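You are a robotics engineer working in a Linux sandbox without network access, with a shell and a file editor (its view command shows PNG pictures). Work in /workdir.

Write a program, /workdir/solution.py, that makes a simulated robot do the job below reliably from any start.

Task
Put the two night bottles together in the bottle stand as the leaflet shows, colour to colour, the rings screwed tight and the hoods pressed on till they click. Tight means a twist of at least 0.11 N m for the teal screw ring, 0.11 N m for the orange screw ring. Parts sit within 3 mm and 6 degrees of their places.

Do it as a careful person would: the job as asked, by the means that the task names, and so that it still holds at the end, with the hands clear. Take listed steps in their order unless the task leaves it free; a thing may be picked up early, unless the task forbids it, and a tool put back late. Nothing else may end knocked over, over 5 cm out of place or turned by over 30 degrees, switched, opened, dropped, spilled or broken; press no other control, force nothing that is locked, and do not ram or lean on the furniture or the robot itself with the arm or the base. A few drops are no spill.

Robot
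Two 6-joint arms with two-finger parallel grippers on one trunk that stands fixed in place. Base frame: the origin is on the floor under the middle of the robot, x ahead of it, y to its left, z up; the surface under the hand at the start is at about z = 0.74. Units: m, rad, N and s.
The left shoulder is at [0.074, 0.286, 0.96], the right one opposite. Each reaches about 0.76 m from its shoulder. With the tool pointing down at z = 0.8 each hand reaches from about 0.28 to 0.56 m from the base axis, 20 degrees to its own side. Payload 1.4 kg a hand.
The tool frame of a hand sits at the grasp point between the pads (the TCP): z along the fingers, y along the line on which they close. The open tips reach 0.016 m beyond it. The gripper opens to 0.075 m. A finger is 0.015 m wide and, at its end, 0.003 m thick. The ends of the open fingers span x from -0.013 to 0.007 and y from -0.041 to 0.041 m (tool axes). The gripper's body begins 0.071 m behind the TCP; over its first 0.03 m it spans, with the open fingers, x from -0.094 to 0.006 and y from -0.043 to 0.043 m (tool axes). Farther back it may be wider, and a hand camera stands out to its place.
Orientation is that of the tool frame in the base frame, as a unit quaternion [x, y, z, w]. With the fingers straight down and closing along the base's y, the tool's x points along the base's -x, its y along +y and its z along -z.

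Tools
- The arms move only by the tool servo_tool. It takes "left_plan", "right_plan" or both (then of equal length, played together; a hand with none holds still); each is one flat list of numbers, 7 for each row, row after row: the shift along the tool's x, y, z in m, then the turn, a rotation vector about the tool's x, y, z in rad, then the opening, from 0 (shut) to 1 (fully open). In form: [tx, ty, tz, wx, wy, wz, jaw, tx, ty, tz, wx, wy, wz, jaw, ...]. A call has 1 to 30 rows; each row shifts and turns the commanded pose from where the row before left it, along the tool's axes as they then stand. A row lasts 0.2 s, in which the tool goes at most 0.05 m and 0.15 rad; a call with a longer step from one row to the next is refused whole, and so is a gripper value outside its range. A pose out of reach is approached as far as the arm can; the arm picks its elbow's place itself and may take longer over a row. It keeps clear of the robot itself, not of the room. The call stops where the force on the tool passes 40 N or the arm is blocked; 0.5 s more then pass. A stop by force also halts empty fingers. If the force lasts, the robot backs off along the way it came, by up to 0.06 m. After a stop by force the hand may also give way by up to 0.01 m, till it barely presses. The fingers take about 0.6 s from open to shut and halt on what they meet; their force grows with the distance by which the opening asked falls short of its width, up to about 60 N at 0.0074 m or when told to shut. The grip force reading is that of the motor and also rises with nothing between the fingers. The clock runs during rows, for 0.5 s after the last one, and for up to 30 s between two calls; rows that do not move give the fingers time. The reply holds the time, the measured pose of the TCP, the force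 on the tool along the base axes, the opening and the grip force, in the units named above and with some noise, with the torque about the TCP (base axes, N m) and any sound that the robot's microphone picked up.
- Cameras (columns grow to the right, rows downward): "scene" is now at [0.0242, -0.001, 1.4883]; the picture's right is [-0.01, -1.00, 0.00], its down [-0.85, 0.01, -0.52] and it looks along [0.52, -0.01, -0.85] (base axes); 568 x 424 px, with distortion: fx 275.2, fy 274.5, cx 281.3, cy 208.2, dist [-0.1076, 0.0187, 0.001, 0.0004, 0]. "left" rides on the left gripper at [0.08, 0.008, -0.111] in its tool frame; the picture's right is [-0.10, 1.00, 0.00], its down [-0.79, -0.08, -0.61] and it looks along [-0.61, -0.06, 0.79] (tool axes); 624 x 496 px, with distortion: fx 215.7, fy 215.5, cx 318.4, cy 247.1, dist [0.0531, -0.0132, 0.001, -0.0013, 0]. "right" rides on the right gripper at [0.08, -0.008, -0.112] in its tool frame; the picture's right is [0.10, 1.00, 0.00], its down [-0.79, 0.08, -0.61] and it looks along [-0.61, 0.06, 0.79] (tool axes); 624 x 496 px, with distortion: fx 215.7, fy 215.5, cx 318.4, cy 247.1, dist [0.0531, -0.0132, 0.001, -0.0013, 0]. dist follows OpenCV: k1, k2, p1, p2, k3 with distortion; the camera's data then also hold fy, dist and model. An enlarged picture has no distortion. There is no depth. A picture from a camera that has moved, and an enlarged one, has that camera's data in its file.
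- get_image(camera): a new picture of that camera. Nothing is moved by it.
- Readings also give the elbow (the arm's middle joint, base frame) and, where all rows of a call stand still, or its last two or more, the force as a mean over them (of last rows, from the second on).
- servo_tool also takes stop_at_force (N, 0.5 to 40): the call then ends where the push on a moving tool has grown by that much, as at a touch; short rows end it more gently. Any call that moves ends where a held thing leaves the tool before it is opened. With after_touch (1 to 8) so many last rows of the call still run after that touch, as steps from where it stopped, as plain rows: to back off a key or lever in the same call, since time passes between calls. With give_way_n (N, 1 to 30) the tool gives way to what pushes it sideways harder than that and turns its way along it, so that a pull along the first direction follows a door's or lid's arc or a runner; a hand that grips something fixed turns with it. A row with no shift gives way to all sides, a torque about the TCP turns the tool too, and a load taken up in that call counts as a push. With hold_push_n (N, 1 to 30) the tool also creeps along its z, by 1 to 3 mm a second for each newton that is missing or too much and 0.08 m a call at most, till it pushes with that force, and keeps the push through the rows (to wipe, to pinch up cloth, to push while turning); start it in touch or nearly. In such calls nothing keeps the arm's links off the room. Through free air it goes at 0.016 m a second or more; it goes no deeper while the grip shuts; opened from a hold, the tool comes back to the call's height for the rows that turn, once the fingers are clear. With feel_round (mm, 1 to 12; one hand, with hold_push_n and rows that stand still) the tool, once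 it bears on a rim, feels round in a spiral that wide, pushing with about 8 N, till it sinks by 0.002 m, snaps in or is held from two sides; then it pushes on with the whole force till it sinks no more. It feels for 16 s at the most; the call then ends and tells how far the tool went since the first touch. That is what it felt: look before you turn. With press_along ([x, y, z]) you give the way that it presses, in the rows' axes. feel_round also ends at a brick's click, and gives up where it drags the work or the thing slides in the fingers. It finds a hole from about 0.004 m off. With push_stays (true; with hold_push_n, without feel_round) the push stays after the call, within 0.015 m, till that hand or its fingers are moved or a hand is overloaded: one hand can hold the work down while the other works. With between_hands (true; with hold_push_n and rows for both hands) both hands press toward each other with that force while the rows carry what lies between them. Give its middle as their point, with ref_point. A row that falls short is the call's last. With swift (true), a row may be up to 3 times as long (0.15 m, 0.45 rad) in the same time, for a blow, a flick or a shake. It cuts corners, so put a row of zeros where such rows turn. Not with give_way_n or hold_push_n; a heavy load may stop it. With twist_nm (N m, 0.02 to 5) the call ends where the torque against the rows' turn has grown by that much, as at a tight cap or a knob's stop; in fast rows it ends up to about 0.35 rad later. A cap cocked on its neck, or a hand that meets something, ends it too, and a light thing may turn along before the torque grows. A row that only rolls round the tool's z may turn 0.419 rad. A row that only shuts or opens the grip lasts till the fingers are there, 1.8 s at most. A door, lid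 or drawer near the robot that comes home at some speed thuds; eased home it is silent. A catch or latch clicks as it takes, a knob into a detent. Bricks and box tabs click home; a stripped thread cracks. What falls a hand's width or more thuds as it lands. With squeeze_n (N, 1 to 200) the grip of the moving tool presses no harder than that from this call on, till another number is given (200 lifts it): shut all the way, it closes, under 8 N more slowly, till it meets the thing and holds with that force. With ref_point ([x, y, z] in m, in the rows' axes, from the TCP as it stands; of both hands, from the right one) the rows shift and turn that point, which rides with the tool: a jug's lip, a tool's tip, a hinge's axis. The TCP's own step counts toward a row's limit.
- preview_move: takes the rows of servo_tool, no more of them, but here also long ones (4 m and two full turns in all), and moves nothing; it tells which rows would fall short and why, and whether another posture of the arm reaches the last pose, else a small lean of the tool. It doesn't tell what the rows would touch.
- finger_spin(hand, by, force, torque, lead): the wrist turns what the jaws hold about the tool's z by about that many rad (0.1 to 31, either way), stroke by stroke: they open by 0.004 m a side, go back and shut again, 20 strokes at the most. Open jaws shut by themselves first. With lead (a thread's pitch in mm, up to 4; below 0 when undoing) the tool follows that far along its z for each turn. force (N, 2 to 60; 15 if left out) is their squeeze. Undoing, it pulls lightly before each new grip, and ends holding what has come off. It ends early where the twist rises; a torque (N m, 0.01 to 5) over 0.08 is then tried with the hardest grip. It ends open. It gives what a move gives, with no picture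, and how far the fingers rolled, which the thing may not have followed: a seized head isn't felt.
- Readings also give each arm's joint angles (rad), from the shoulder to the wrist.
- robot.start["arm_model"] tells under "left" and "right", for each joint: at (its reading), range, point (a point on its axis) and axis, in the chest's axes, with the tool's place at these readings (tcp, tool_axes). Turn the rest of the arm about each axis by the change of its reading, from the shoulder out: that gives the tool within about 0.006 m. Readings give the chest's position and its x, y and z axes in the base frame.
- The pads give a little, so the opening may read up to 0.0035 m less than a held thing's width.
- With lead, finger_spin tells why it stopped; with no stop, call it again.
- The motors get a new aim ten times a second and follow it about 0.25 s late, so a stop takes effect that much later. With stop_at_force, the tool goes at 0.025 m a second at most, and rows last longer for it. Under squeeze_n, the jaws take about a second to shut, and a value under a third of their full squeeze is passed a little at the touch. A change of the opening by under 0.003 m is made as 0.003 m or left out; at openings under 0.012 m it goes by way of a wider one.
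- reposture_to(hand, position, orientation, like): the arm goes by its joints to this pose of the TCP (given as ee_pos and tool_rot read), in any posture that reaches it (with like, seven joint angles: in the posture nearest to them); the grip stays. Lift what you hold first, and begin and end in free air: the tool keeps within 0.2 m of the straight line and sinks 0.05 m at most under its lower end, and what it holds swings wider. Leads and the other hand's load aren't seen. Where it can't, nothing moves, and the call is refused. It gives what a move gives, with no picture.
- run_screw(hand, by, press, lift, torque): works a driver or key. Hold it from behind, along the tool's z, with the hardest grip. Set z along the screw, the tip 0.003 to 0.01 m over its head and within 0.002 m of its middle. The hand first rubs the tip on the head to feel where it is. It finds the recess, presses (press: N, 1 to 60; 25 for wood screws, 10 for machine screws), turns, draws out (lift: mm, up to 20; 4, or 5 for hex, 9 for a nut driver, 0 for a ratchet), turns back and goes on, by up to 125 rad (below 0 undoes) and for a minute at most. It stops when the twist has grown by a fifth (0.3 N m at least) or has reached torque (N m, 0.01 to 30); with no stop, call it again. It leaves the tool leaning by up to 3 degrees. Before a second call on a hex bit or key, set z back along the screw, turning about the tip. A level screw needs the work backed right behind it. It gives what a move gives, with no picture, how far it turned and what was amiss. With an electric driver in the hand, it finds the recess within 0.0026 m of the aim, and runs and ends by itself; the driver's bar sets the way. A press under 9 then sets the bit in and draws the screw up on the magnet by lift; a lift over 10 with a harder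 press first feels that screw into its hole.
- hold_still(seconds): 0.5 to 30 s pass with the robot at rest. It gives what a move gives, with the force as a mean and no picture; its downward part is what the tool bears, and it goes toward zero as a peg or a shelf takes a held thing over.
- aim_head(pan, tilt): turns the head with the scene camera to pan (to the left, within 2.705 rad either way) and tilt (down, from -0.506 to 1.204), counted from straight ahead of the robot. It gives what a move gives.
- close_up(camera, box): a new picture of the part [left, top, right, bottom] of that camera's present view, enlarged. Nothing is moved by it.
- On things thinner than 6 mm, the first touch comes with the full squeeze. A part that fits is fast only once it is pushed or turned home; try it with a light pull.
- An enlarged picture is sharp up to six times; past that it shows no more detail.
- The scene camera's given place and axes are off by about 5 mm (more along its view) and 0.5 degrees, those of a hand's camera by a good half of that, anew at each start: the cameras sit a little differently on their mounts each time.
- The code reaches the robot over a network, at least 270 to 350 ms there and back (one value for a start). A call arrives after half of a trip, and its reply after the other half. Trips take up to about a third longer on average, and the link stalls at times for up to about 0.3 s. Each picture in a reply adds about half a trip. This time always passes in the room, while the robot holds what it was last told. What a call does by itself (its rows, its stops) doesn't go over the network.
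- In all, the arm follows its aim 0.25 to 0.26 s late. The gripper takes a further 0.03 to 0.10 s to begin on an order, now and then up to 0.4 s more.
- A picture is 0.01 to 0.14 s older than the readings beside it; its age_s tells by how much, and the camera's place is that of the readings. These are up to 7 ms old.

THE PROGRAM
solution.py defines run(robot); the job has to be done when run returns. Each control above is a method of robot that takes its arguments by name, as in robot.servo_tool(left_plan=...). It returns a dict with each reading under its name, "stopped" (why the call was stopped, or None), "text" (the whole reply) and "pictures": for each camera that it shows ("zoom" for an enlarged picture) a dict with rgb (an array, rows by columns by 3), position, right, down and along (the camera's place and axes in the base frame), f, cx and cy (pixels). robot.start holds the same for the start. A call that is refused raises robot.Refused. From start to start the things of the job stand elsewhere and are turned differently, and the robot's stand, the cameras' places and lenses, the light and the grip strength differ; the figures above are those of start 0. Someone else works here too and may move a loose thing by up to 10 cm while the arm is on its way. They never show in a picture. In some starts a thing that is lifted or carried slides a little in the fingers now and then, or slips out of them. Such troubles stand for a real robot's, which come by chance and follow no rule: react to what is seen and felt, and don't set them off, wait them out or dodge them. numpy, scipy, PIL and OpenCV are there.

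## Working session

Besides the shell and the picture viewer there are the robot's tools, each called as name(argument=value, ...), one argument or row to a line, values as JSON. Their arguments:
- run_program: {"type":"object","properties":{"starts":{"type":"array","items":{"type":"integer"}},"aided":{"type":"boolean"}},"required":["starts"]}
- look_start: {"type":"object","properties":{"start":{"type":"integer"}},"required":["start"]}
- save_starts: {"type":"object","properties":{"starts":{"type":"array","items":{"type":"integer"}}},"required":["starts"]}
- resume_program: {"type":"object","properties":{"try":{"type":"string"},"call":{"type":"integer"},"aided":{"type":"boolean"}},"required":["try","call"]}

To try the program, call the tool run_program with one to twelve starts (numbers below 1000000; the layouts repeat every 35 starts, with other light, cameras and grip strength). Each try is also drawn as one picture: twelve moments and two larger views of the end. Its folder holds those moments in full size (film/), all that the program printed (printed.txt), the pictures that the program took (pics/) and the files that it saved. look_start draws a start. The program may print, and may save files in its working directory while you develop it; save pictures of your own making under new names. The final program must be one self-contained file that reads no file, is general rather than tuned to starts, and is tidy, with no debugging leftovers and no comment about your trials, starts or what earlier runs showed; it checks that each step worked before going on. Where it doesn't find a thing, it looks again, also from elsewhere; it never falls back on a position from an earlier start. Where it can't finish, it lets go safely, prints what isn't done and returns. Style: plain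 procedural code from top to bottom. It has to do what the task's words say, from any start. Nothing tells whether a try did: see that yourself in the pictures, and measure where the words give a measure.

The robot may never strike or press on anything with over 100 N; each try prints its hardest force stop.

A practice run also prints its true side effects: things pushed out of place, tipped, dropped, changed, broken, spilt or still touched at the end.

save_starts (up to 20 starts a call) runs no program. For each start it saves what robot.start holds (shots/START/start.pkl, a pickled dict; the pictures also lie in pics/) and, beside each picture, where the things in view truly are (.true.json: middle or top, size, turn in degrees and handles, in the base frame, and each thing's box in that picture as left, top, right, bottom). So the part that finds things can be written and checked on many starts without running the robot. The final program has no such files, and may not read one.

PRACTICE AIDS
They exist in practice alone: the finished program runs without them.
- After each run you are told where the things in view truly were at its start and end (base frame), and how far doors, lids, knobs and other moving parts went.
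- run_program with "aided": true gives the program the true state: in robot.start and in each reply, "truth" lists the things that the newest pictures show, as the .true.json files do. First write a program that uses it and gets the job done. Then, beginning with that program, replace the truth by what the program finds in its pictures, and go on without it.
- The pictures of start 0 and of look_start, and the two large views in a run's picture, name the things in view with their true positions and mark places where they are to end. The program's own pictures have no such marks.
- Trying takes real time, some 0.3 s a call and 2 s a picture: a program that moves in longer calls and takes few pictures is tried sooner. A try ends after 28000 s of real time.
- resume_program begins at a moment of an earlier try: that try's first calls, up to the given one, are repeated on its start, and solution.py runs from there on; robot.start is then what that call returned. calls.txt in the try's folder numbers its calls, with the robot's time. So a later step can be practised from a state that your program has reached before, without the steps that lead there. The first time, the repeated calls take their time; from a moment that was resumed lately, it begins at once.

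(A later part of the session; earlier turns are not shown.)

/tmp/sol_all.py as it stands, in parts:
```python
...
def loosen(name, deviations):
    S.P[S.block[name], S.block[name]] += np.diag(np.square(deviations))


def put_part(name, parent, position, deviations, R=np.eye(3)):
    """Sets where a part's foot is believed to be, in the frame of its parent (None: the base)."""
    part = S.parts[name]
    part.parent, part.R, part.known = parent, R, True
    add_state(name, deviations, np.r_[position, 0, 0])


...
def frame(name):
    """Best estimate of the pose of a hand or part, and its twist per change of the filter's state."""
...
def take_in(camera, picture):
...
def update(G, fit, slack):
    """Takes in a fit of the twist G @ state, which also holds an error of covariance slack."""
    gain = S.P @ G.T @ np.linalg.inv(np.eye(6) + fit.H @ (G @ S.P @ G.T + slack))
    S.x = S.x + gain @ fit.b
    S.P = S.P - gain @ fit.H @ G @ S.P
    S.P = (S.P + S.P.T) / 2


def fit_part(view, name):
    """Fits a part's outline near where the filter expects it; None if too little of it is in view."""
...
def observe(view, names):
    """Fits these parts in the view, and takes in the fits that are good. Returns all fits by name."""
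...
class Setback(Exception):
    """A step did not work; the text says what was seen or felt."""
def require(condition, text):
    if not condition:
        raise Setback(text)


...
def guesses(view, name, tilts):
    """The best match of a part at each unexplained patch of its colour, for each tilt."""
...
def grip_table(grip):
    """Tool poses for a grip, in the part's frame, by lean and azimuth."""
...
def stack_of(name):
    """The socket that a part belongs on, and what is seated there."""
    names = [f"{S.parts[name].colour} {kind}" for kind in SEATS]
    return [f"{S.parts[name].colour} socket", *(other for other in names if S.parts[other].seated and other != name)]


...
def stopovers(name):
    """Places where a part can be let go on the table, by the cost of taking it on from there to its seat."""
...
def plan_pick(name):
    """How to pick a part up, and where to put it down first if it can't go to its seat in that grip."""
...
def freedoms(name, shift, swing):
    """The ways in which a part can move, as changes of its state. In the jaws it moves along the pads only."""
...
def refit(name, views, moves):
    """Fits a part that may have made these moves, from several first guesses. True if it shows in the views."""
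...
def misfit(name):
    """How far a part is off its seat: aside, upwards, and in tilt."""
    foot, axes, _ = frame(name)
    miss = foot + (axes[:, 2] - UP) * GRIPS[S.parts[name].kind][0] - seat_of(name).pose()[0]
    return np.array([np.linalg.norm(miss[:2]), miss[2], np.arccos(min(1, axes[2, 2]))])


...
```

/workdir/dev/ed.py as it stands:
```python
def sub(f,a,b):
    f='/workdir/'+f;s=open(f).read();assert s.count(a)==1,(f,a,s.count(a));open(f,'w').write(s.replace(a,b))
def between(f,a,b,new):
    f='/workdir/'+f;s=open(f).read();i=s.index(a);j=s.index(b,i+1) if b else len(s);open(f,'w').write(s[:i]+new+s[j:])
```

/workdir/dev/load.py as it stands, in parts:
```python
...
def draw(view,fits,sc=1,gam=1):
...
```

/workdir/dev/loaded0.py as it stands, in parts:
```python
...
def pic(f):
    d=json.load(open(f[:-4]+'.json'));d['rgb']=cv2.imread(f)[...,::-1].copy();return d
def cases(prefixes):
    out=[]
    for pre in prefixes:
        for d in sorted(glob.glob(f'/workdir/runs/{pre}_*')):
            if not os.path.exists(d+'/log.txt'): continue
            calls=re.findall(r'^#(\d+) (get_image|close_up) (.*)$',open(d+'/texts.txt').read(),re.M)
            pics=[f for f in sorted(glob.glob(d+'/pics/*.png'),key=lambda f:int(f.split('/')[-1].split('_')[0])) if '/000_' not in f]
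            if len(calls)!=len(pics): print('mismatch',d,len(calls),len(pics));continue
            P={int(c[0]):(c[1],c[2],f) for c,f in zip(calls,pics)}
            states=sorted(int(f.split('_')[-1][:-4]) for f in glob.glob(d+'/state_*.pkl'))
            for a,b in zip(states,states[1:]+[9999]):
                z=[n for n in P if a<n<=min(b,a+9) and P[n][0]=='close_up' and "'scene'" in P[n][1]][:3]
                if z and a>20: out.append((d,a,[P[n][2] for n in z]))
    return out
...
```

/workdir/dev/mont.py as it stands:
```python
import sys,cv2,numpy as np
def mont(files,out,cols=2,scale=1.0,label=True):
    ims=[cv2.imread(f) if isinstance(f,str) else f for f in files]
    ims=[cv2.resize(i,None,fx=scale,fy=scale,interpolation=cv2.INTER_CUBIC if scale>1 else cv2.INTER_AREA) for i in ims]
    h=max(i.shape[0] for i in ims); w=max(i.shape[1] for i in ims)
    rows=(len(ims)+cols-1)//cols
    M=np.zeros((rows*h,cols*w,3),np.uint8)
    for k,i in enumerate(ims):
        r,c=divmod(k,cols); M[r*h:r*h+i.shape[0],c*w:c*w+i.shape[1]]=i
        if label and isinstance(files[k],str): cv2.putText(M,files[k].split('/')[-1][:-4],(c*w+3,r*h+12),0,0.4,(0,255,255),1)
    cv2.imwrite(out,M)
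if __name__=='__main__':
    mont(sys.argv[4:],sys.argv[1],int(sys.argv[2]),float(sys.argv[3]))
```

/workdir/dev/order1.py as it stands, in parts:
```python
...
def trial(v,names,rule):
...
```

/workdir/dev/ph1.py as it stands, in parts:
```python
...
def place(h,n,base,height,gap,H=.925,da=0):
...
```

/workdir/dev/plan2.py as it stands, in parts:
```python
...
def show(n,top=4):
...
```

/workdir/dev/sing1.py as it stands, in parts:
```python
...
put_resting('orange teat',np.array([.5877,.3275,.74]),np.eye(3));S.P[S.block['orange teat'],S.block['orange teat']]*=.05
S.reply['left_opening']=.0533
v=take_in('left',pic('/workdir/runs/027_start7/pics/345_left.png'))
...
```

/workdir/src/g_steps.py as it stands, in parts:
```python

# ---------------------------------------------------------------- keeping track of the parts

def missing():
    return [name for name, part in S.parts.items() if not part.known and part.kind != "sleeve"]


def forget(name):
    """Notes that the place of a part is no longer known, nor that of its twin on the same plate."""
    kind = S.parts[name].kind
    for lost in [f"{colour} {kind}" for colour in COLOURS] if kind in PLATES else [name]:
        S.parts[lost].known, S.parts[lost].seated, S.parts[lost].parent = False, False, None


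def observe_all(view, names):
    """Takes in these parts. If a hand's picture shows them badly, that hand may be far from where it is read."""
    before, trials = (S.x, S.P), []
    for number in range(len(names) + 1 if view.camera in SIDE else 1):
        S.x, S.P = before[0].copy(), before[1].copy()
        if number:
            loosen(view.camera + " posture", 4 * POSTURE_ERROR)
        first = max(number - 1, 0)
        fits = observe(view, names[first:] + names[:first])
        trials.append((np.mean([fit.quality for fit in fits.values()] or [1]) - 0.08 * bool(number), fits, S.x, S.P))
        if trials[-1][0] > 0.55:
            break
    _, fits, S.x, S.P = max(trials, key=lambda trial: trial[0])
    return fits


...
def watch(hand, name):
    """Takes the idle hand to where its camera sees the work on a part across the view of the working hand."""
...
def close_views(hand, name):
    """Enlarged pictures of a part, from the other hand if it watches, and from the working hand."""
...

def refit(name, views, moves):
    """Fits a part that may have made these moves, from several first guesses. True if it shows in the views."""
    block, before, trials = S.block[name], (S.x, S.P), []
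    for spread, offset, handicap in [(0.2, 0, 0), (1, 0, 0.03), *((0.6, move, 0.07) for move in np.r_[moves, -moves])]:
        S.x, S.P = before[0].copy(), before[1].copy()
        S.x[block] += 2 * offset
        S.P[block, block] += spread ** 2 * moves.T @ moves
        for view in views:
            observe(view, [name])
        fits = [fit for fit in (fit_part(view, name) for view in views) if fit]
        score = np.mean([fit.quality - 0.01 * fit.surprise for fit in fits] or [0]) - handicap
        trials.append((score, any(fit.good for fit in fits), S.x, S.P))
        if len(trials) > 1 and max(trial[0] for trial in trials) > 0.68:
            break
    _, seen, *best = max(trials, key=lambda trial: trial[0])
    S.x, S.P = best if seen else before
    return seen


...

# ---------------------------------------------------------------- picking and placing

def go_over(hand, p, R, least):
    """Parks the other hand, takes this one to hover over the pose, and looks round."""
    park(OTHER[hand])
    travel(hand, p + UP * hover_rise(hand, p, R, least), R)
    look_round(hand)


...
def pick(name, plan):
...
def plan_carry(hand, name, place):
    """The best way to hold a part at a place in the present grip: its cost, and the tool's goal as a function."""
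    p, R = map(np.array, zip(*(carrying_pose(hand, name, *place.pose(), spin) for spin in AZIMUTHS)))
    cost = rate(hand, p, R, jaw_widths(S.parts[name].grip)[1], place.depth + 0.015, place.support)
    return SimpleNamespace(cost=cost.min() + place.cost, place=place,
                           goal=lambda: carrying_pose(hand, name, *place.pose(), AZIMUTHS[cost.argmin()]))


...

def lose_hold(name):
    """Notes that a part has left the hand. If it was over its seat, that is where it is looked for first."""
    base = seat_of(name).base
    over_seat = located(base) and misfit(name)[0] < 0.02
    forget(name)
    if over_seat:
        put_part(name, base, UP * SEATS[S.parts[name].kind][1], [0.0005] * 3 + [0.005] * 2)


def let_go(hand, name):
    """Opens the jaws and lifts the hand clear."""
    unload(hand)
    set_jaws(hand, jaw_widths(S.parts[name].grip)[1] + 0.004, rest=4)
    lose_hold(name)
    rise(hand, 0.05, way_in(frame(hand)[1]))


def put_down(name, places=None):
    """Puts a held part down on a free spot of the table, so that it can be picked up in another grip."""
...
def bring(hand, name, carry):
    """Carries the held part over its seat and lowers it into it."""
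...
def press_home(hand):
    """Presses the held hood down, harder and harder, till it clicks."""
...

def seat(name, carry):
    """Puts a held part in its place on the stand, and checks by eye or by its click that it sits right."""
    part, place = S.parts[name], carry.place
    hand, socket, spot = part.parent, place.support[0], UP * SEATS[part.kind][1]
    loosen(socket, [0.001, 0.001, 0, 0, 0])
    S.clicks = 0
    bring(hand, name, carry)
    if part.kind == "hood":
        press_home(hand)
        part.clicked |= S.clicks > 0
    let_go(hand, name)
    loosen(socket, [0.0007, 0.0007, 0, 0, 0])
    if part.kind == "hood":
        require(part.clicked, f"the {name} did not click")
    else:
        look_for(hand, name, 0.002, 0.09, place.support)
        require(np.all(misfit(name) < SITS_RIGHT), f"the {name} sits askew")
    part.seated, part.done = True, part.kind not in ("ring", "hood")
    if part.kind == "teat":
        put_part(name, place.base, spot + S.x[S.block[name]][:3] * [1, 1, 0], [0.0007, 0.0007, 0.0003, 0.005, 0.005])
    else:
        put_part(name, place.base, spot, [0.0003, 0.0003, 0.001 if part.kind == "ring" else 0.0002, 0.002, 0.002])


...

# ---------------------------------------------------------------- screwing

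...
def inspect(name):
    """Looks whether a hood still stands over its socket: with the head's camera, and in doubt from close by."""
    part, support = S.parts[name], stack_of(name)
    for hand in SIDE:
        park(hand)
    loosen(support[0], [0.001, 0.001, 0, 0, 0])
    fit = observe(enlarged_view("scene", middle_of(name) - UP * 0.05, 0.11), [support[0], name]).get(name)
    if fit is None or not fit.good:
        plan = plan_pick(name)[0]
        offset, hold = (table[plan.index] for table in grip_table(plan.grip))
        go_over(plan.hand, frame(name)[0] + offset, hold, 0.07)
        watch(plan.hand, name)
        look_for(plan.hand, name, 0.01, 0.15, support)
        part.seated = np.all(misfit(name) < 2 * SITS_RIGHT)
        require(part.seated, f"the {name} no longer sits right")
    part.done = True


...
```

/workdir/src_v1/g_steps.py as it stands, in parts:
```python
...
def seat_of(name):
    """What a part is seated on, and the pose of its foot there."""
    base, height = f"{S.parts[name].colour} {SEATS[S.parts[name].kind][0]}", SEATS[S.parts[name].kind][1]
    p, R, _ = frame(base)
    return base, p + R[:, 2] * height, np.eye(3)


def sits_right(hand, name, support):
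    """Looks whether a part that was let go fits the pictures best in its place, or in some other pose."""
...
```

```bash
cd /workdir; cut -c1-230 runs/039_start129/log.txt; echo '{"129":["036_start129",371,{"n":368,"until":"teal ring","drop":[0.004,0.005,0.035]}]}' > dev/resume.json
```

```text
#371   unload from [457.9, 7.6, 896.5] F [0.7, -0.3, -0.1] T [-0.02, 0.02, -0.03] o 0.0095/13.1
#371   unloaded [457.9, 7.6, 896.5] F [0.7, -0.3, -0.1] T [-0.02, 0.02, -0.03] o 0.0095/13.1
#373   jaws 23.5 F [2.7, -2.0, 0.8] T [-0.01, 0.03, 0.0] o 0.0235/0.1
#375 CHECKPOINT next teal ring t 744.2 cpu 0
#377  travel right [250.0, -500.0, 1000.0] miss [-0.6, 1.3, 0.2] F [-3.0, 2.0, -1.7] T [0.02, -0.04, 0.05] o 0.0747/0.0
#379  travel left [250.0, 500.0, 1000.0] miss [-1.3, -2.5, 0.5] F [2.9, 2.8, 1.5] T [0.04, 0.0, 0.05] o 0.0235/0.2
#383  check scene trin:0.59/1 tbot:0.88/0 tsoc:0.64/0 thoo:0.62/1 ttea:0.71/0 missing []
#383  check scene trin:0.66/0 tbot:0.95/0 obot:0.71/0 orin:0.81/0 tsoc:0.67/0 osoc:0.72/0 ohoo:0.76/3 thoo:0.63/1 osle:0.31/0! ttea:0.80/0 otea:0.78/0 otub:0.78/1 missing []
#383  check scene trin:0.61/0 tbot:0.92/0 obot:0.72/0 orin:0.81/0 tsoc:0.66/0 osoc:0.69/0 ohoo:0.73/1 osle:0.45/0 ttea:0.83/0 otea:0.76/0 otub:0.74/0 missing []
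#383  search scene missing []
#383 pick teal ring left ring lean 28 az 320 cost 1.2 open 72.3
#384  travel left [456.0, 9.3, 923.0] miss [0.5, -2.8, 1.7] F [-5.2, 3.4, -1.0] T [0.08, -0.03, -0.01] o 0.0725/0.1
#385  check left trin:0.55/1 tbot:0.82/0 tsoc:0.58/3 obot:0.83/1 osoc:0.69/0 orin:0.69/0 ohoo:0.72/2 osle:0.14/0! tsle:0.43/2! ttea:0.62/0 otea:0.74/0 missing []
#386   appr 0 True miss [0.9, -0.5, -0.3] rot 0.5 F [1.9, -1.0, 1.3] T [0.09, -0.02, 0.0] o 0.0725/0.0
#387  look True teal ring trin:0.70/0 x [-0.5, -0.5, 95.4] [-0.1, -0.2] true [461, 5, 857] t0 est-true [-2.2, 1.2, -0.5]
#390   appr 22.0 True miss [0.8, 1.1, -0.1] rot 0.4 F [-0.4, 0.3, 1.7] T [0.02, 0.02, -0.01] o 0.0725/0.0
#391  look True teal ring trin:0.69/0 x [-0.4, -0.6, 95.3] [-0.0, -0.2] true [461, 5, 857] t0 est-true [-2.2, 1.1, -0.6]
#394   appr 8.0 True miss [0.1, 0.9, 1.2] rot 0.2 F [0.2, 0.2, 1.8] T [0.0, 0.08, 0.03] o 0.0725/0.0
#395  look True teal ring trin:0.70/0 x [-0.4, -0.6, 95.3] [0.1, -0.2] true [461, 5, 857] t0 est-true [-2.2, 1.1, -0.6]
#397   appr 0 True miss [-0.5, 0.4, -0.2] rot 0.3 F [-0.1, 0.2, 1.8] T [0.03, 0.07, 0.07] o 0.0725/0.1
#398   jaws 0 F [-0.4, 0.1, 0.4] T [-0.02, 0.05, 0.01] o 0.0495/15.7
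#399   rise F [0.2, -0.4, -3.0] T [-0.09, -0.03, 0.01] o 0.0495/15.2
#399 seat teal ring cost 0.6
#400  travel left [455.6, 9.6, 930.7] miss [-1.0, 0.0, 1.1] F [0.1, -0.0, -2.4] T [0.01, -0.02, 0.0] o 0.0495/15.7
#401  check left tbot:0.60/3 tsoc:0.71/18 obot:0.75/0 osoc:0.63/0 orin:0.74/2 ohoo:0.73/0 osle:0.22/0! tsle:0.47/1 ttea:0.18/0! ttub:0.33/0! otea:0.68/2 otub:0.52/0 missing []
#402  travel right [328.9, -217.2, 940.0] miss [4.2, 2.2, 0.8] F [2.8, -1.0, 1.0] T [-0.02, 0.09, -0.06] o 0.0747/0.0
#403  check right obot:0.67/0 osoc:0.65/1 tbot:0.37/2 tsoc:0.84/2 otea:0.68/2 ttea:0.20/0! missing []
#403  watch True
#405  look True teal ring tsoc:0.17/5! tbot:0.12/0! ttub:0.12/0! ttea:0.38/3 trin:0.68/0 | ttea:0.09/1! trin:0.59/0 x [6.0, -0.1, 21.6] [-0.1, 0.4] true [462, 5, 916] t0 est-true [-2.9, 2.5, -1.2]
#408   appr 49.0 True miss [-0.2, 1.1, -0.8] rot 0.4 F [-1.7, 1.4, 0.6] T [0.08, 0.05, 0.0] o 0.0495/15.8
#412   appr 23.0 True miss [0.4, -0.1, 2.0] rot 0.2 F [0.2, -0.2, 0.6] T [0.03, 0.06, -0.04] o 0.0495/15.4
#414  look True teal ring tsoc:0.86/0 tbot:0.35/2! ttub:0.10/0! ttea:0.10/0! trin:0.30/6! | tbot:0.58/6 ttea:0.22/0! trin:0.67/0 x [6.1, -0.1, 21.6] [-0.2, 0.4] true [462, 6, 879] t1 est-true [-3.5, 2.3, -5.7]
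#417   appr 12.0 True miss [0.4, -0.3, 0.4] rot 0.3 F [-4.9, 3.5, 0.2] T [0.04, 0.06, -0.02] o 0.0495/15.3
#420   appr 0 True miss [0.3, -0.3, -0.6] rot 0.2 F [0.0, 0.1, 1.7] T [0.02, 0.06, -0.01] o 0.0495/14.7
#422  look True teal ring tsoc:0.89/0 tbot:0.41/6 trin:0.27/6! | tbot:0.70/5 ttea:0.35/1 trin:0.81/0 x [6.3, -0.1, 21.5] [-0.2, 1.1] true [463, 5, 863] t1 est-true [-2.7, 0.9, -6.2]
#422   unload from [456.5, 9.1, 870.1] F [0.0, 0.1, 1.7] T [0.02, 0.06, -0.01] o 0.0495/14.7
#422   unloaded [456.5, 9.1, 870.1] F [0.0, 0.1, 1.7] T [0.02, 0.06, -0.01] o 0.0495/14.7
#423   jaws 63.3 F [-4.2, 3.0, 0.2] T [0.02, 0.04, 0.01] o 0.0635/0.0
#424   rise F [0.2, -0.3, -2.3] T [0.0, -0.03, -0.02] o 0.0635/0.1
#426  look True teal ring tsoc:0.90/1 tbot:0.60/15 ttea:0.33/1 trin:0.76/3 | tbot:0.73/1 ttea:0.44/2 trin:0.70/0 x [-0.2, -0.0, 95.1] [-0.2, -0.2] true [461, 6, 857] t0 est-true [-1.2, 0.7, -0.8]
#427  travel right [250.0, -500.0, 1000.0] miss [-1.9, 0.2, 0.9] F [-3.0, 2.4, -2.1] T [0.01, -0.01, 0.05] o 0.0747/0.0
#428  travel left [250.0, 500.0, 1000.0] miss [1.2, 3.9, 1.1] F [-2.2, -2.7, -2.1] T [0.0, 0.0, 0.06] o 0.0635/0.1
#428 PRINT Both bottles are put together.
#428 END t 859.3 cpu 17
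```

resume_program(
  try="036_start129",
  call=368,
  aided=true,
)

```text
start 129: the program ran to its end; ended at 1492 s after 382 calls; force stops 0; side effects: none; picture: runs/040_start129/film.png
truly, at the start (base frame, m): bottle stand middle [0.454, -0.05, 0.758], turned -90.0 degrees; teal wide bottle middle [0.361, 0.262, 0.79], turned 50.0 degrees; vent tube middle [0.618, -0.249, 0.779], turned 83.0 degrees; wide teat middle [0.363, 0.083, 0.759], turned 85.0 degrees; orange wide bottle middle [0.491, -0.208, 0.79], turned -73.0 degrees; vent tube middle [0.337, -0.317, 0.779], turned -26.0 degrees; wide teat middle [0.316, -0.07, 0.759], turned -6.0 degrees; teal screw ring middle [0.513, 0.283, 0.748], turned 137.0 degrees; teal bottle hood middle [0.611, 0.242, 0.767], turned -64.0 degrees; orange screw ring middle [0.305, -0.271, 0.748], turned -162.0 degrees; orange bottle hood middle [0.491, -0.32, 0.767], turned 57.0 degrees; tube holder middle [0.57, -0.05, 0.777], turned -90.0 degrees
truly, at the end (base frame, m): bottle stand middle [0.454, -0.05, 0.758], turned -90.0 degrees; teal wide bottle middle [0.461, 0.005, 0.802], turned 129.0 degrees; vent tube middle [0.462, 0.006, 0.825], turned 113.0 degrees; wide teat middle [0.463, 0.006, 0.873], turned 93.0 degrees; orange wide bottle middle [0.459, -0.106, 0.802], turned -73.0 degrees; vent tube middle [0.459, -0.106, 0.825], turned 19.0 degrees; wide teat middle [0.459, -0.107, 0.873], turned 61.0 degrees; teal screw ring middle [0.464, 0.006, 0.862], turned 100.0 degrees; teal bottle hood middle [0.611, 0.242, 0.767], turned -64.0 degrees; orange screw ring middle [0.459, -0.106, 0.852], turned -32.0 degrees; orange bottle hood middle [0.491, -0.32, 0.767], turned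 57.0 degrees
#389 the teal ring is not where it should be
#580 the teal ring is not to be seen
#604 the teal ring is not to be seen
#628 the teal ring is not to be seen
#652 the teal ring is not to be seen
#676 the teal ring is not to be seen
#700 the teal ring is not to be seen
#724 the teal ring is not to be seen
#748 the teal ring is not to be seen
#750 Not done: teal ring, teal hood, orange hood
```

```bash
cd /workdir; cut -c1-230 runs/040_start129/log.txt | head -90
```

```text
#371   unload from [464.0, 12.3, 933.2] F [0.2, -0.3, 0.5] T [0.0, 0.0, 0.01] o 0.0/3.8
#371   unloaded [464.0, 12.3, 933.2] F [0.2, -0.3, 0.5] T [0.0, 0.0, 0.01] o 0.0/3.8
#373   jaws 14.0 F [-3.6, 2.1, -1.2] T [-0.07, 0.0, 0.01] o 0.014/0.0
#375 CHECKPOINT next teal ring t 745.2 cpu 0
#377  travel right [250.0, -500.0, 1000.0] miss [-0.4, 1.2, 0.6] F [-3.0, 2.0, -1.8] T [0.0, -0.06, 0.04] o 0.0747/0.1
#379  travel left [250.0, 500.0, 1000.0] miss [0.2, -2.0, 0.6] F [2.0, 1.4, 0.6] T [0.07, 0.0, 0.03] o 0.014/0.0
#383  check scene trin:0.47/6 tbot:0.90/0 tsoc:0.65/1 thoo:0.62/1 ttea:0.62/0 missing []
#383  check scene trin:0.46/0 tbot:0.88/0 obot:0.72/0 orin:0.81/0 tsoc:0.70/0 osoc:0.72/0 ohoo:0.76/2 thoo:0.65/1 osle:0.29/0! ttea:0.49/0 otea:0.79/0 otub:0.71/1 missing []
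#383  check scene trin:0.43/0! tbot:0.92/0 obot:0.74/0 orin:0.81/0 tsoc:0.66/0 osoc:0.70/0 ohoo:0.75/1 osle:0.43/0! ttea:0.54/0 otea:0.74/0 otub:0.71/1 missing []
#383  search scene missing []
#383 pick teal ring left ring lean 28 az 320 cost 1.2 open 72.3
#384  travel left [457.4, 9.4, 923.8] miss [0.7, -2.6, 1.8] F [-4.9, 3.4, -0.9] T [0.06, 0.04, 0.0] o 0.0725/0.1
#385  check left trin:0.36/2! tbot:0.79/1 tsoc:0.64/1 obot:0.79/1 osoc:0.65/0 orin:0.68/0 ohoo:0.73/2 osle:0.12/0! tsle:0.40/1! ttea:0.28/0! otea:0.60/0 otub:0.54/0 missing []
#388   appr 0 True miss [-0.3, 0.6, -0.3] rot 0.2 F [-5.2, 3.7, -1.4] T [0.08, 0.01, -0.05] o 0.0725/0.0
#389  look False teal ring trin:0.19/1! x [1.0, -0.1, 96.2] [-0.0, 0.0] true [464, 6, 862] t22 est-true [-3.5, 0.6, -4.7]
#389 PRINT the teal ring is not where it should be
#391 CHECKPOINT next teal ring t 782.7 cpu 9
#392  travel left [250.0, 500.0, 1000.0] miss [2.3, 2.4, -2.5] F [-2.6, -2.4, -2.0] T [-0.07, -0.01, 0.08] o 0.0725/0.0
#396  check scene tbot:0.83/0 tsoc:0.64/0 thoo:0.61/0 ttea:0.46/0 ttub:0.64/0 missing ['teal ring']
#396  check scene tbot:0.85/0 obot:0.71/0 orin:0.82/0 tsoc:0.70/0 osoc:0.69/0 ohoo:0.80/1 thoo:0.63/0 osle:0.26/0! ttea:0.37/0 otea:0.70/0 ttub:0.46/0 otub:0.77/1 missing ['teal ring']
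#396  check scene tbot:0.84/0 obot:0.75/0 orin:0.80/0 tsoc:0.67/0 osoc:0.71/0 ohoo:0.77/1 osle:0.42/0! ttea:0.41/0 otea:0.72/0 ttub:0.52/0 otub:0.69/1 missing ['teal ring']
#396  search scene missing ['teal ring']
#397  travel left [330.0, 420.0, 970.0] miss [3.2, 0.8, 0.4] F [2.7, 1.4, 0.6] T [0.01, 0.07, 0.07] o 0.0725/0.1
#398  search left missing ['teal ring']
#399  travel left [400.0, 200.0, 970.0] miss [0.9, 0.2, -2.6] F [-3.8, 1.1, -1.4] T [-0.02, 0.05, -0.09] o 0.0725/0.0
#400  search left missing ['teal ring']
#401  travel left [370.0, 30.0, 970.0] miss [1.7, -0.3, -0.1] F [-4.8, 3.7, -2.4] T [-0.05, 0.01, -0.06] o 0.0725/0.2
#402  search left missing ['teal ring']
#403  travel left [300.0, 100.0, 970.0] miss [1.8, -1.0, -0.0] F [2.7, -2.2, 1.2] T [0.11, 0.04, 0.06] o 0.0725/0.0
#404  search left missing ['teal ring']
#405  travel left [250.0, 500.0, 1000.0] miss [-3.7, 1.1, -2.7] F [-3.0, -2.6, -2.4] T [0.0, -0.06, 0.01] o 0.0725/0.1
#406  travel right [330.0, -420.0, 970.0] miss [1.2, -0.5, -0.2] F [3.4, -1.2, 1.3] T [-0.06, 0.08, -0.03] o 0.0747/0.0
#407  search right missing ['teal ring']
#408  travel right [400.0, -200.0, 970.0] miss [2.4, 0.2, 0.2] F [-4.5, -1.3, -1.9] T [0.03, 0.02, 0.07] o 0.0747/0.0
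#409  search right missing ['teal ring']
#410  travel right [370.0, -30.0, 970.0] miss [0.5, 1.0, -2.0] F [-4.7, -3.5, -2.7] T [-0.01, -0.05, 0.05] o 0.0747/0.0
#411  search right missing ['teal ring']
#412  travel right [300.0, -100.0, 970.0] miss [0.7, 0.7, -0.3] F [2.8, 2.5, 1.2] T [-0.05, 0.0, -0.02] o 0.0747/0.1
#413  search right missing ['teal ring']
#414  travel right [250.0, -500.0, 1000.0] miss [-0.9, -0.3, 0.7] F [0.2, -0.2, -1.8] T [0.0, -0.03, -0.02] o 0.0747/0.0
#414 pick orange ring right ring lean 0 az 40 cost 0.6 open 72.3
#415  travel right [304.9, -268.0, 874.1] miss [-1.6, -1.2, -1.4] F [-0.2, -0.2, 1.6] T [0.01, 0.02, 0.07] o 0.0707/0.1
#416  check right orin:0.78/0 ohoo:0.66/0 osoc:0.84/1 osle:0.45/6! tsle:0.51/9 missing ['teal ring']
#421   appr 0 True miss [-0.9, 0.8, -0.3] rot 0.7 F [-0.2, -0.1, 2.2] T [0.03, 0.07, 0.0] o 0.0707/0.0
#422  look True orange ring orin:0.79/0 x  [-0.5, -0.4] true [305, -271, 748] t0 est-true [-1.7, 7.0, 0.7]
#424   appr 22.0 True miss [0.1, 0.4, 0.4] rot 0.2 F [-0.5, -0.3, 2.0] T [0.05, 0.01, 0.06] o 0.0707/0.0
#425  look True orange ring orin:0.80/0 x  [-0.5, -0.5] true [305, -271, 748] t0 est-true [-1.8, 6.9, 0.7]
#427   appr 8.0 True miss [0.6, -0.0, -0.2] rot 0.2 F [-1.2, -0.4, 1.9] T [0.03, 0.02, 0.05] o 0.0707/0.0
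#428  look True orange ring orin:0.74/0 x  [-0.5, -0.6] true [305, -271, 748] t0 est-true [-1.8, 6.9, 0.7]
#431   appr 0 True miss [1.6, 0.1, 1.2] rot 0.2 F [-2.4, -0.4, 1.8] T [0.04, 0.02, 0.02] o 0.0707/0.0
#432   rise F [1.0, 0.3, -2.7] T [0.06, -0.07, 0.0] o 0.0707/0.0
#436   appr 0 True miss [0.3, 0.1, 0.7] rot 0.3 F [0.0, -0.2, 1.9] T [0.04, 0.02, -0.02] o 0.0707/0.1
#437   jaws 0 F [-0.5, -0.1, 0.7] T [0.01, -0.01, 0.02] o 0.05/9.9
#438   rise F [0.8, -0.3, -2.3] T [0.02, -0.04, 0.07] o 0.05/10.9
#438 seat orange ring cost 0.5
#439  travel right [459.2, -105.1, 930.9] miss [1.2, -0.8, -1.5] F [0.3, -0.0, 1.2] T [0.05, 0.05, -0.02] o 0.05/10.4
#440  check right tbot:0.75/0 obot:0.74/0 tsoc:0.77/0 osoc:0.63/2 ohoo:0.86/0 osle:0.44/0! tsle:0.35/1! ttea:0.47/0 otea:0.58/0 ttub:0.52/0 otub:0.96/1 missing ['teal ring']
#441  travel left [292.8, 181.1, 940.0] miss [0.0, -2.1, 0.8] F [3.0, -0.7, 1.3] T [0.09, 0.02, 0.01] o 0.0725/0.0
#442  check left tbot:0.83/0 tsoc:0.76/0 thoo:0.50/1 obot:0.80/0 osoc:0.68/0 ohoo:0.62/2 ttea:0.44/0 otea:0.72/0 otub:0.79/1 missing ['teal ring']
#442  watch True
#444  look True orange ring osoc:0.84/3 obot:0.68/2 otub:0.82/2 otea:0.75/5 orin:0.62/1 | osoc:0.83/3 obot:0.86/1 otub:0.64/6 otea:0.64/0 orin:0.74/0 x [1.1, -0.0, 22.9] [0.2, 0.4] true [460, -107, 919] t0 est-true [-2.8, 2.0, -1.
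#448   appr 49.0 True miss [1.0, -0.3, 2.0] rot 0.4 F [2.0, 0.6, 0.8] T [0.07, 0.07, 0.01] o 0.05/11.1
#451   appr 23.0 True miss [0.2, 0.2, 0.2] rot 0.2 F [4.7, 1.7, 0.5] T [0.01, 0.04, -0.03] o 0.05/11.0
#453  look True orange ring osoc:0.86/2 obot:0.64/3 otub:0.83/1 otea:0.76/2 orin:0.82/0 | osoc:0.89/2 obot:0.79/1 otea:0.76/1 orin:0.69/0 x [1.3, 0.0, 22.5] [0.2, 0.1] true [462, -106, 880] t1 est-true [-2.3, 1.8, -0.7]
#458   appr 12.0 True miss [0.1, -0.3, -0.1] rot 0.4 F [2.8, 1.0, 0.9] T [-0.07, 0.02, 0.03] o 0.05/10.1
#462   appr 0 True miss [1.3, -1.8, 0.7] rot 0.4 F [-2.5, -1.2, 1.0] T [-0.01, -0.01, 0.02] o 0.05/10.7
#464  look True orange ring osoc:0.88/3 obot:0.62/13 otea:0.27/0! orin:0.80/1 | osoc:0.91/3 obot:0.86/4 otea:0.53/9 orin:0.79/1 x [1.3, 0.0, 22.8] [0.2, 0.1] true [461, -106, 857] t0 est-true [-1.5, 0.5, -1.4]
#464   unload from [459.7, -107.0, 869.8] F [-2.5, -1.2, 1.0] T [-0.01, -0.01, 0.02] o 0.05/10.7
#464   unloaded [459.7, -107.0, 869.8] F [-2.5, -1.2, 1.0] T [-0.01, -0.01, 0.02] o 0.05/10.7
#465   jaws 63.3 F [-5.8, -2.1, -0.4] T [0.01, -0.02, 0.01] o 0.063/0.1
#466   rise F [0.6, 0.2, -1.8] T [-0.02, -0.03, 0.04] o 0.063/0.0
#468  look True orange ring osoc:0.87/2 obot:0.62/6 otea:0.44/1 orin:0.84/1 | osoc:0.93/3 obot:0.85/2 otea:0.62/4 orin:0.71/1 x [0.3, -0.5, 94.8] [0.3, -0.3] true [461, -106, 857] t0 est-true [-1.1, 0.9, -1.1]
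#468 CHECKPOINT next teal ring t 929.6 cpu 19
#469  travel left [250.0, 500.0, 1000.0] miss [-0.5, 2.3, -0.1] F [-2.6, -1.9, -1.4] T [0.0, -0.03, 0.05] o 0.0725/0.1
#470  travel right [250.0, -500.0, 1000.0] miss [-2.8, 1.5, 1.1] F [2.8, -2.4, 1.4] T [-0.03, 0.02, -0.06] o 0.063/0.0
#474  check scene tbot:0.82/0 tsoc:0.64/0 thoo:0.60/0 ttea:0.51/0 ttub:0.55/0 missing ['teal ring']
#474  check scene orin:0.59/0 tbot:0.87/0 obot:0.70/1 tsoc:0.70/0 osoc:0.67/1 ohoo:0.81/1 thoo:0.61/0 osle:0.25/0! ttea:0.36/0 otea:0.87/1 ttub:0.60/0 missing ['teal ring']
#474  check scene orin:0.60/0 tbot:0.88/0 obot:0.71/0 tsoc:0.66/0 osoc:0.64/1 ohoo:0.79/0 osle:0.38/0! ttea:0.41/0 otea:0.87/0 ttub:0.56/0 missing ['teal ring']
#474  search scene missing ['teal ring']
#475  travel left [330.0, 420.0, 970.0] miss [2.0, -0.5, 0.0] F [3.4, 1.6, 1.6] T [0.01, 0.07, 0.03] o 0.0725/0.1
#476  search left missing ['teal ring']
#477  travel left [400.0, 200.0, 970.0] miss [3.0, 0.6, -1.8] F [-4.4, 1.1, -1.8] T [0.0, 0.05, -0.07] o 0.0725/0.0
#478  search left missing ['teal ring']
#479  travel left [370.0, 30.0, 970.0] miss [-0.4, -0.1, -3.5] F [-4.6, 3.9, -2.1] T [-0.06, 0.04, -0.1] o 0.0725/0.0
#480  search left missing ['teal ring']
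#481  travel left [300.0, 100.0, 970.0] miss [0.7, -2.2, -1.1] F [2.7, -2.7, 1.0] T [0.06, -0.03, 0.05] o 0.0725/0.1
#482  search left missing ['teal ring']
#483  travel left [250.0, 500.0, 1000.0] miss [0.2, 1.1, 1.8] F [-2.3, -1.6, -2.1] T [-0.04, -0.05, 0.03] o 0.0725/0.1
#484  travel right [330.0, -420.0, 970.0] miss [3.3, 0.3, 1.3] F [4.0, -1.7, 1.1] T [0.0, 0.06, -0.03] o 0.063/0.1
#485  search right missing ['teal ring']
```

```bash
cd /workdir; ls runs/040_start129/o38*.jpg runs/040_start129/o44*.jpg runs/039_start129/o40*.jpg; python dev/mont.py v/m1.png 2 1 runs/040_start129/o389.jpg runs/040_start129/o442.jpg runs/039_start129/o404.jpg runs/039_start129/o405.jpg
```

```text
runs/039_start129/o401.jpg
runs/039_start129/o403.jpg
runs/039_start129/o404.jpg
runs/039_start129/o405.jpg
runs/040_start129/o383.jpg
runs/040_start129/o385.jpg
runs/040_start129/o389.jpg
runs/040_start129/o440.jpg
runs/040_start129/o442.jpg
runs/040_start129/o443.jpg
runs/040_start129/o444.jpg
```

View /workdir/v/m1.png

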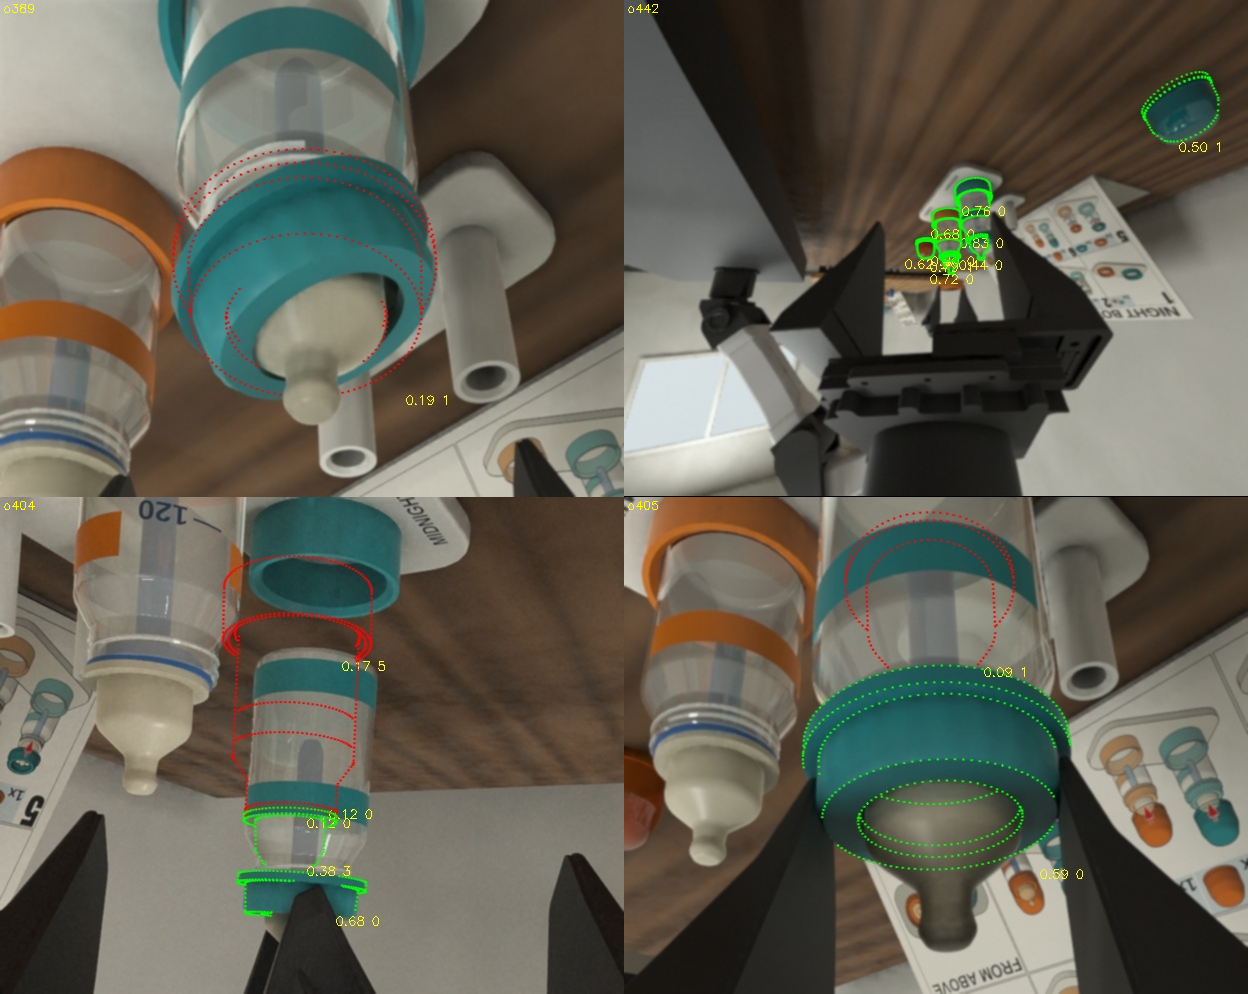

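```bash
cd /workdir; cat > dev/askew1.py <<'E'
from loaded0 import *
def picture(run,n):
    d='/workdir/runs/'+run
    calls=re.findall(r'^#(\d+) (get_image|close_up) (.*)$',open(d+'/texts.txt').read(),re.M)
    pics=[f for f in sorted(glob.glob(d+'/pics/*.png'),key=lambda f:int(f.split('/')[-1].split('_')[0])) if '/000_' not in f]
    return pic({int(c[0])-368:f for c,f in zip(calls,pics)}[n-368])
run='040_start129'
for shift,swing in ((0.003,0.08),(0.003,0.14),(0.004,0.18),(0.005,0.22),(0.004,0.3)):
    S.__dict__.update(pickle.load(open(f'/workdir/runs/{run}/state_391.pkl','rb')))
    n='teal ring';put_part(n,'teal bottle',UP*SEATS['ring'][1],[0.0005]*3+[0.005]*2)
    S.reply['left_opening']=0.0725
    v=take_in('left',picture(run,389));f=observe(v,stack_of(n));t=time.process_time()
    r=refit(n,[v],freedoms(n,shift,swing));fit=fit_part(v,n)
    print(shift,swing,r,'%.2f'%fit.quality,S.x[S.block[n]],misfit(n),time.process_time()-t)
E
cd dev; python askew1.py
```

```text
0.003 0.08 False 0.17 [0.     0.     0.0955 0.     0.    ] [ 0.0002 -0.      0.0024] 1.5313457590000001
0.003 0.14 False 0.17 [0.     0.     0.0955 0.     0.    ] [ 0.0002 -0.      0.0024] 1.4726754939999998
0.004 0.18 False 0.17 [0.     0.     0.0955 0.     0.    ] [ 0.0002 -0.      0.0024] 1.487300147
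0.005 0.22 False 0.17 [0.     0.     0.0955 0.     0.    ] [ 0.0002 -0.      0.0024] 1.6518631170000004
0.004 0.3 False 0.17 [0.     0.     0.0955 0.     0.    ] [ 0.0002 -0.      0.0024] 1.4481733629999995
```

```bash
cd /workdir; cat >> dev/askew1.py <<'E'
before=(S.x.copy(),S.P.copy());b=S.block[n];res=[]
for tilt in (0.2,0.38):
  for a in np.radians(np.arange(0,360,30)):
    S.x,S.P=before[0].copy(),before[1].copy()
    w=tilt*np.array([np.cos(a),np.sin(a)]);moves=freedoms(n,1,1)
    S.x[b]+=moves[3]*w[0]+moves[4]*w[1];S.x[b][2]+=tilt*0.012
    m=freedoms(n,0.002,0.08);S.P[b,b]+=m.T@m
    f=observe(v,[n])[n];g=fit_part(v,n);res.append((g.quality,S.x.copy(),S.P.copy()))
    print(tilt,round(np.degrees(a)),'%.2f/%d %.2f'%(f.quality,f.surprise,g.quality),S.x[b],misfit(n))
_,S.x,S.P=max(res,key=lambda r:r[0]);cv2.imwrite('/workdir/v/a.png',draw(v,{n:fit_part(v,n)}))
E
cd dev; python askew1.py | tail -24
```

```text
0.2 0 0.18/0 0.18 [0.     0.0016 0.0979 0.2    0.    ] [0.0003 0.0022 0.2005]
0.2 30 0.21/1 0.21 [-0.0008  0.0014  0.0979  0.1732  0.1   ] [0.0002 0.0022 0.2016]
0.2 60 0.21/0 0.21 [-0.0014  0.0008  0.0979  0.1     0.1732] [0.0002 0.0022 0.2023]
0.2 90 0.21/1 0.21 [-0.0016  0.      0.0979  0.      0.2   ] [0.0002 0.0022 0.2024]
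0.2 120 0.29/2 0.29 [-0.0014 -0.0008  0.0979 -0.1     0.1732] [0.0002 0.0022 0.2018]
0.2 150 0.23/1 0.23 [-0.0008 -0.0014  0.0979 -0.1732  0.1   ] [0.0003 0.0022 0.2008]
0.2 180 0.26/2 0.26 [-0.     -0.0016  0.0979 -0.2     0.    ] [0.0003 0.0022 0.1995]
0.2 210 0.20/3 0.20 [ 0.0008 -0.0014  0.0979 -0.1732 -0.1   ] [0.0003 0.0022 0.1984]
0.2 240 0.21/3 0.21 [ 0.0014 -0.0008  0.0979 -0.1    -0.1732] [0.0003 0.0022 0.1977]
0.2 270 0.22/3 0.22 [ 0.0016 -0.      0.0979 -0.     -0.2   ] [0.0003 0.0022 0.1976]
0.2 300 0.19/1 0.19 [ 0.0014  0.0008  0.0979  0.1    -0.1732] [0.0003 0.0022 0.1982]
0.2 330 0.19/2 0.19 [ 0.0008  0.0014  0.0979  0.1732 -0.1   ] [0.0003 0.0022 0.1993]
0.38 0 0.16/0 0.16 [0.     0.003  0.1001 0.38   0.    ] [0.0003 0.004  0.3805]
0.38 30 0.16/1 0.16 [-0.0015  0.0026  0.1001  0.3291  0.19  ] [0.0002 0.004  0.3816]
0.38 60 0.19/1 0.19 [-0.0026  0.0015  0.1001  0.19    0.3291] [0.0002 0.004  0.3823]
0.38 90 0.23/1 0.23 [-0.003   0.      0.1001  0.      0.38  ] [0.0002 0.004  0.3824]
0.38 120 0.71/2 0.71 [-0.0002 -0.0007  0.1006 -0.1508  0.3467] [0.0028 0.0045 0.3801]
0.38 150 0.24/1 0.24 [-0.0015 -0.0026  0.1001 -0.3291  0.19  ] [0.0002 0.004  0.3807]
0.38 180 0.27/1 0.27 [-0.     -0.003   0.1001 -0.38    0.    ] [0.0003 0.004  0.3795]
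0.38 210 0.27/1 0.27 [ 0.0015 -0.0026  0.1001 -0.3291 -0.19  ] [0.0003 0.004  0.3784]
0.38 240 0.20/1 0.20 [ 0.0026 -0.0015  0.1001 -0.19   -0.3291] [0.0003 0.004  0.3777]
0.38 270 0.18/0 0.18 [ 0.003  -0.      0.1001 -0.     -0.38  ] [0.0003 0.004  0.3776]
0.38 300 0.17/2 0.17 [ 0.0026  0.0015  0.1001  0.19   -0.3291] [0.0003 0.004  0.3782]
0.38 330 0.18/2 0.18 [ 0.0015  0.0026  0.1001  0.3291 -0.19  ] [0.0003 0.004  0.3793]
```

View /workdir/v/a.png

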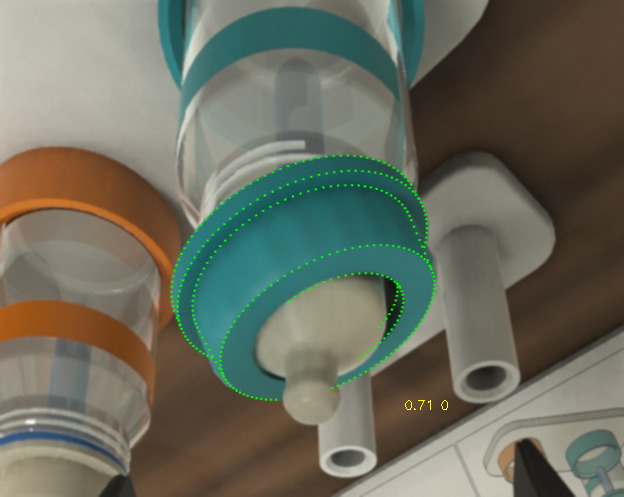

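```bash
cd /workdir; python - <<'E'
import sys;sys.path.insert(0,'dev')
from ed import *
between('src/g_steps.py','def refit(name, views, moves):','# ---------------------------------------------------------------- picking and placing','''def refit(name, views, moves, guesses):
    """Fits a part that may have made these moves, also from other first guesses. Returns how well it shows, or 0."""
    block, before, trials = S.block[name], (S.x, S.P), []
    for spread, offset, handicap in [(0.2, 0, 0), (1, 0, 0.03), *((0.6, guess, 0.07) for guess in guesses)]:
        S.x, S.P = before[0].copy(), before[1].copy()
        S.x[block] += offset
        S.P[block, block] += spread ** 2 * moves.T @ moves
        for view in views:
            observe(view, [name])
        fits = [fit for fit in (fit_part(view, name) for view in views) if fit]
        score = np.mean([fit.quality - 0.01 * fit.surprise for fit in fits] or [0]) - handicap
        trials.append((score, max((fit.quality for fit in fits if fit.good), default=0), S.x, S.P))
        if len(trials) > 1 and max(trial[0] for trial in trials) > 0.68:
            break
    _, quality, *best = max(trials, key=lambda trial: trial[0])
    S.x, S.P = best if quality else before
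    return quality


def look_closely(hand, name, shift, swing, support=()):
    """Fits the support, and a part that may have shifted and swung, in enlarged pictures. Returns how well it shows.

    A part that lies loose on the stand is also looked for hanging askew."""
    views = close_views(hand, name)
    fits = [fit for view in views for fit in (observe if view.camera == hand else observe_all)(view, support).values()]
    if fits and not any(fit.good for fit in fits):
        forget(support[0])
        raise Setback("the stand is not where it was")
    moves = freedoms(name, shift, swing)
    quality = refit(name, views, moves, 2 * np.r_[moves, -moves])
    if quality or S.parts[name].seated or S.parts[name].parent not in S.parts:
        return quality
    moves, askew = freedoms(name, 0.004, 0.13), [(0, 0, 0.4 * np.hypot(a, b), a, b) for a, b in np.mgrid[-3:4, -3:4].T.reshape(-1, 2)]
    quality = refit(name, views, moves, askew @ moves)
    return quality * (quality > PLAINLY)


def look_for(hand, name, shift, swing, support=()):
    """Looks closely at a part that is not held, and gives it up for lost if it does not show."""
    quality = look_closely(hand, name, shift, swing, support)
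    if not quality:
        forget(name)
        raise Setback(f"the {name} is not where it should be")
    return quality


''')
sub('src/g_steps.py','''    moves, askew = freedoms(name, 0.004, 0.13), [(0, 0, 0.4 * np.hypot(a, b), a, b) for a, b in np.mgrid[-3:4, -3:4].T.reshape(-1, 2)]
    quality = refit(name, views, moves, askew @ moves)
''','''    moves = freedoms(name, 0.004, 0.13)
    askew = [[0, 0, 0.4 * np.hypot(a, b), a, b] @ moves for a, b in product(range(-3, 4), repeat=2)]
    quality = refit(name, views, moves, askew)
''')
sub('src/g_steps.py','''# ---------------------------------------------------------------- keeping track of the parts

''','''# ---------------------------------------------------------------- keeping track of the parts

PLAINLY = 0.55      # a part shows plainly if this share of its outline lies on edges


''')
sub('src/g_steps.py','''        if trials[-1][0] > 0.55:''','''        if trials[-1][0] > PLAINLY:''')
sub('src/g_steps.py','''def lose_hold(name):''','''def sits_right(name):
    """Whether a part is in its place. Of a hood, whose outline is faint, the click tells more than the picture."""
    part = S.parts[name]
    if part.kind == "hood":
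        return part.clicked and np.all(misfit(name) < 2 * SITS_RIGHT)
    return np.all(misfit(name) < SITS_RIGHT)


def lose_hold(name):''')
between('src/g_steps.py','def seat(name, carry):','# ---------------------------------------------------------------- screwing','''def note_seated(name):
    """Notes that a part is in its place. A ring is still to be screwed tight, and a hood to be inspected."""
    part, base, spot = S.parts[name], seat_of(name).base, UP * SEATS[S.parts[name].kind][1]
    part.seated, part.done = True, part.kind not in ("ring", "hood")
    if part.kind == "teat":
        put_part(name, base, spot + S.x[S.block[name]][:3] * [1, 1, 0], [0.0007, 0.0007, 0.0003, 0.005, 0.005])
    else:
        put_part(name, base, spot, [0.0003, 0.0003, 0.001 if part.kind == "ring" else 0.0002, 0.002, 0.002])


def seat(name, carry):
    """Puts a held part in its place on the stand, and checks by eye or by its click that it sits right."""
    part, support = S.parts[name], carry.place.support
    hand = part.parent
    loosen(support[0], [0.001, 0.001, 0, 0, 0])
    S.clicks = 0
    bring(hand, name, carry)
    if part.kind == "hood":
        press_home(hand)
        part.clicked |= S.clicks > 0
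    let_go(hand, name)
    loosen(support[0], [0.0007, 0.0007, 0, 0, 0])
    if part.kind == "hood":
        require(part.clicked, f"the {name} did not click")
    else:
        look_for(hand, name, 0.002, 0.09, support)
        require(sits_right(name), f"the {name} sits askew")
    note_seated(name)


def look_over(name, shift, swing):
    """Has both hands look from close by at a part on the stand. Returns how well it shows."""
    plan = plan_pick(name)[0]
    offset, hold = (table[plan.index] for table in grip_table(plan.grip))
    foot, axes, _ = frame(name)
    go_over(plan.hand, foot + axes @ offset, axes @ hold, 0.06)
    watch(plan.hand, name)
    return look_for(plan.hand, name, shift, swing, stack_of(name))


def fit_in(name):
    """Takes a part from wherever it is to its place on the stand, or to where it can be gripped better."""
    part, stops = S.parts[name], None
    require(part.known, f"the {name} is not to be seen")
    if part.parent in S.parts and look_over(name, 0.003, 0.08) > PLAINLY and sits_right(name):
        return note_seated(name)
    if part.parent not in SIDE:
        plan, stops = plan_pick(name)
        pick(name, plan)
    elif part.attempts % 3 == 0:
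        stops = stopovers(name)
    carry = plan_carry(part.parent, name, seat_of(name))
    if stops or np.isinf(carry.cost):
        put_down(name, stops)
    else:
        seat(name, carry)


''')
between('src/g_steps.py','''        plan = plan_pick(name)[0]
        offset, hold = (table[plan.index] for table in grip_table(plan.grip))
        go_over(plan.hand, frame(name)[0] + offset, hold, 0.07)''','''        require(part.seated, f"the {name} no longer''','''        look_over(name, 0.01, 0.15)
        part.seated = sits_right(name)
''')
E
cd dev; sed -i 's/r=refit(n,\[v\],freedoms(n,shift,swing))/m=freedoms(n,0.004,0.13);r=refit(n,[v],m,[[0, 0, 0.4 * np.hypot(a, b), a, b] @ m for a, b in product(range(-3, 4), repeat=2)])/' askew1.py; python askew1.py | head -2; sed -n '/^def inspect/,/^def back_off/p' ../src/g_steps.py
```

```text
0.003 0.08 0.7095043070383319 0.71 [-0.0001 -0.0007  0.1006 -0.1527  0.3467] [0.0028 0.0045 0.3808] 5.59131969
0.003 0.14 0.7095043070383319 0.71 [-0.0001 -0.0007  0.1006 -0.1527  0.3467] [0.0028 0.0045 0.3808] 5.628715482999999
def inspect(name):
    """Looks whether a hood still stands over its socket: with the head's camera, and in doubt from close by."""
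    part, support = S.parts[name], stack_of(name)
    for hand in SIDE:
        park(hand)
    loosen(support[0], [0.001, 0.001, 0, 0, 0])
    fit = observe(enlarged_view("scene", middle_of(name) - UP * 0.05, 0.11), [support[0], name]).get(name)
    if fit is None or not fit.good:
        look_over(name, 0.01, 0.15)
        part.seated = sits_right(name)
        require(part.seated, f"the {name} no longer sits right")
    part.done = True


def back_off():
```

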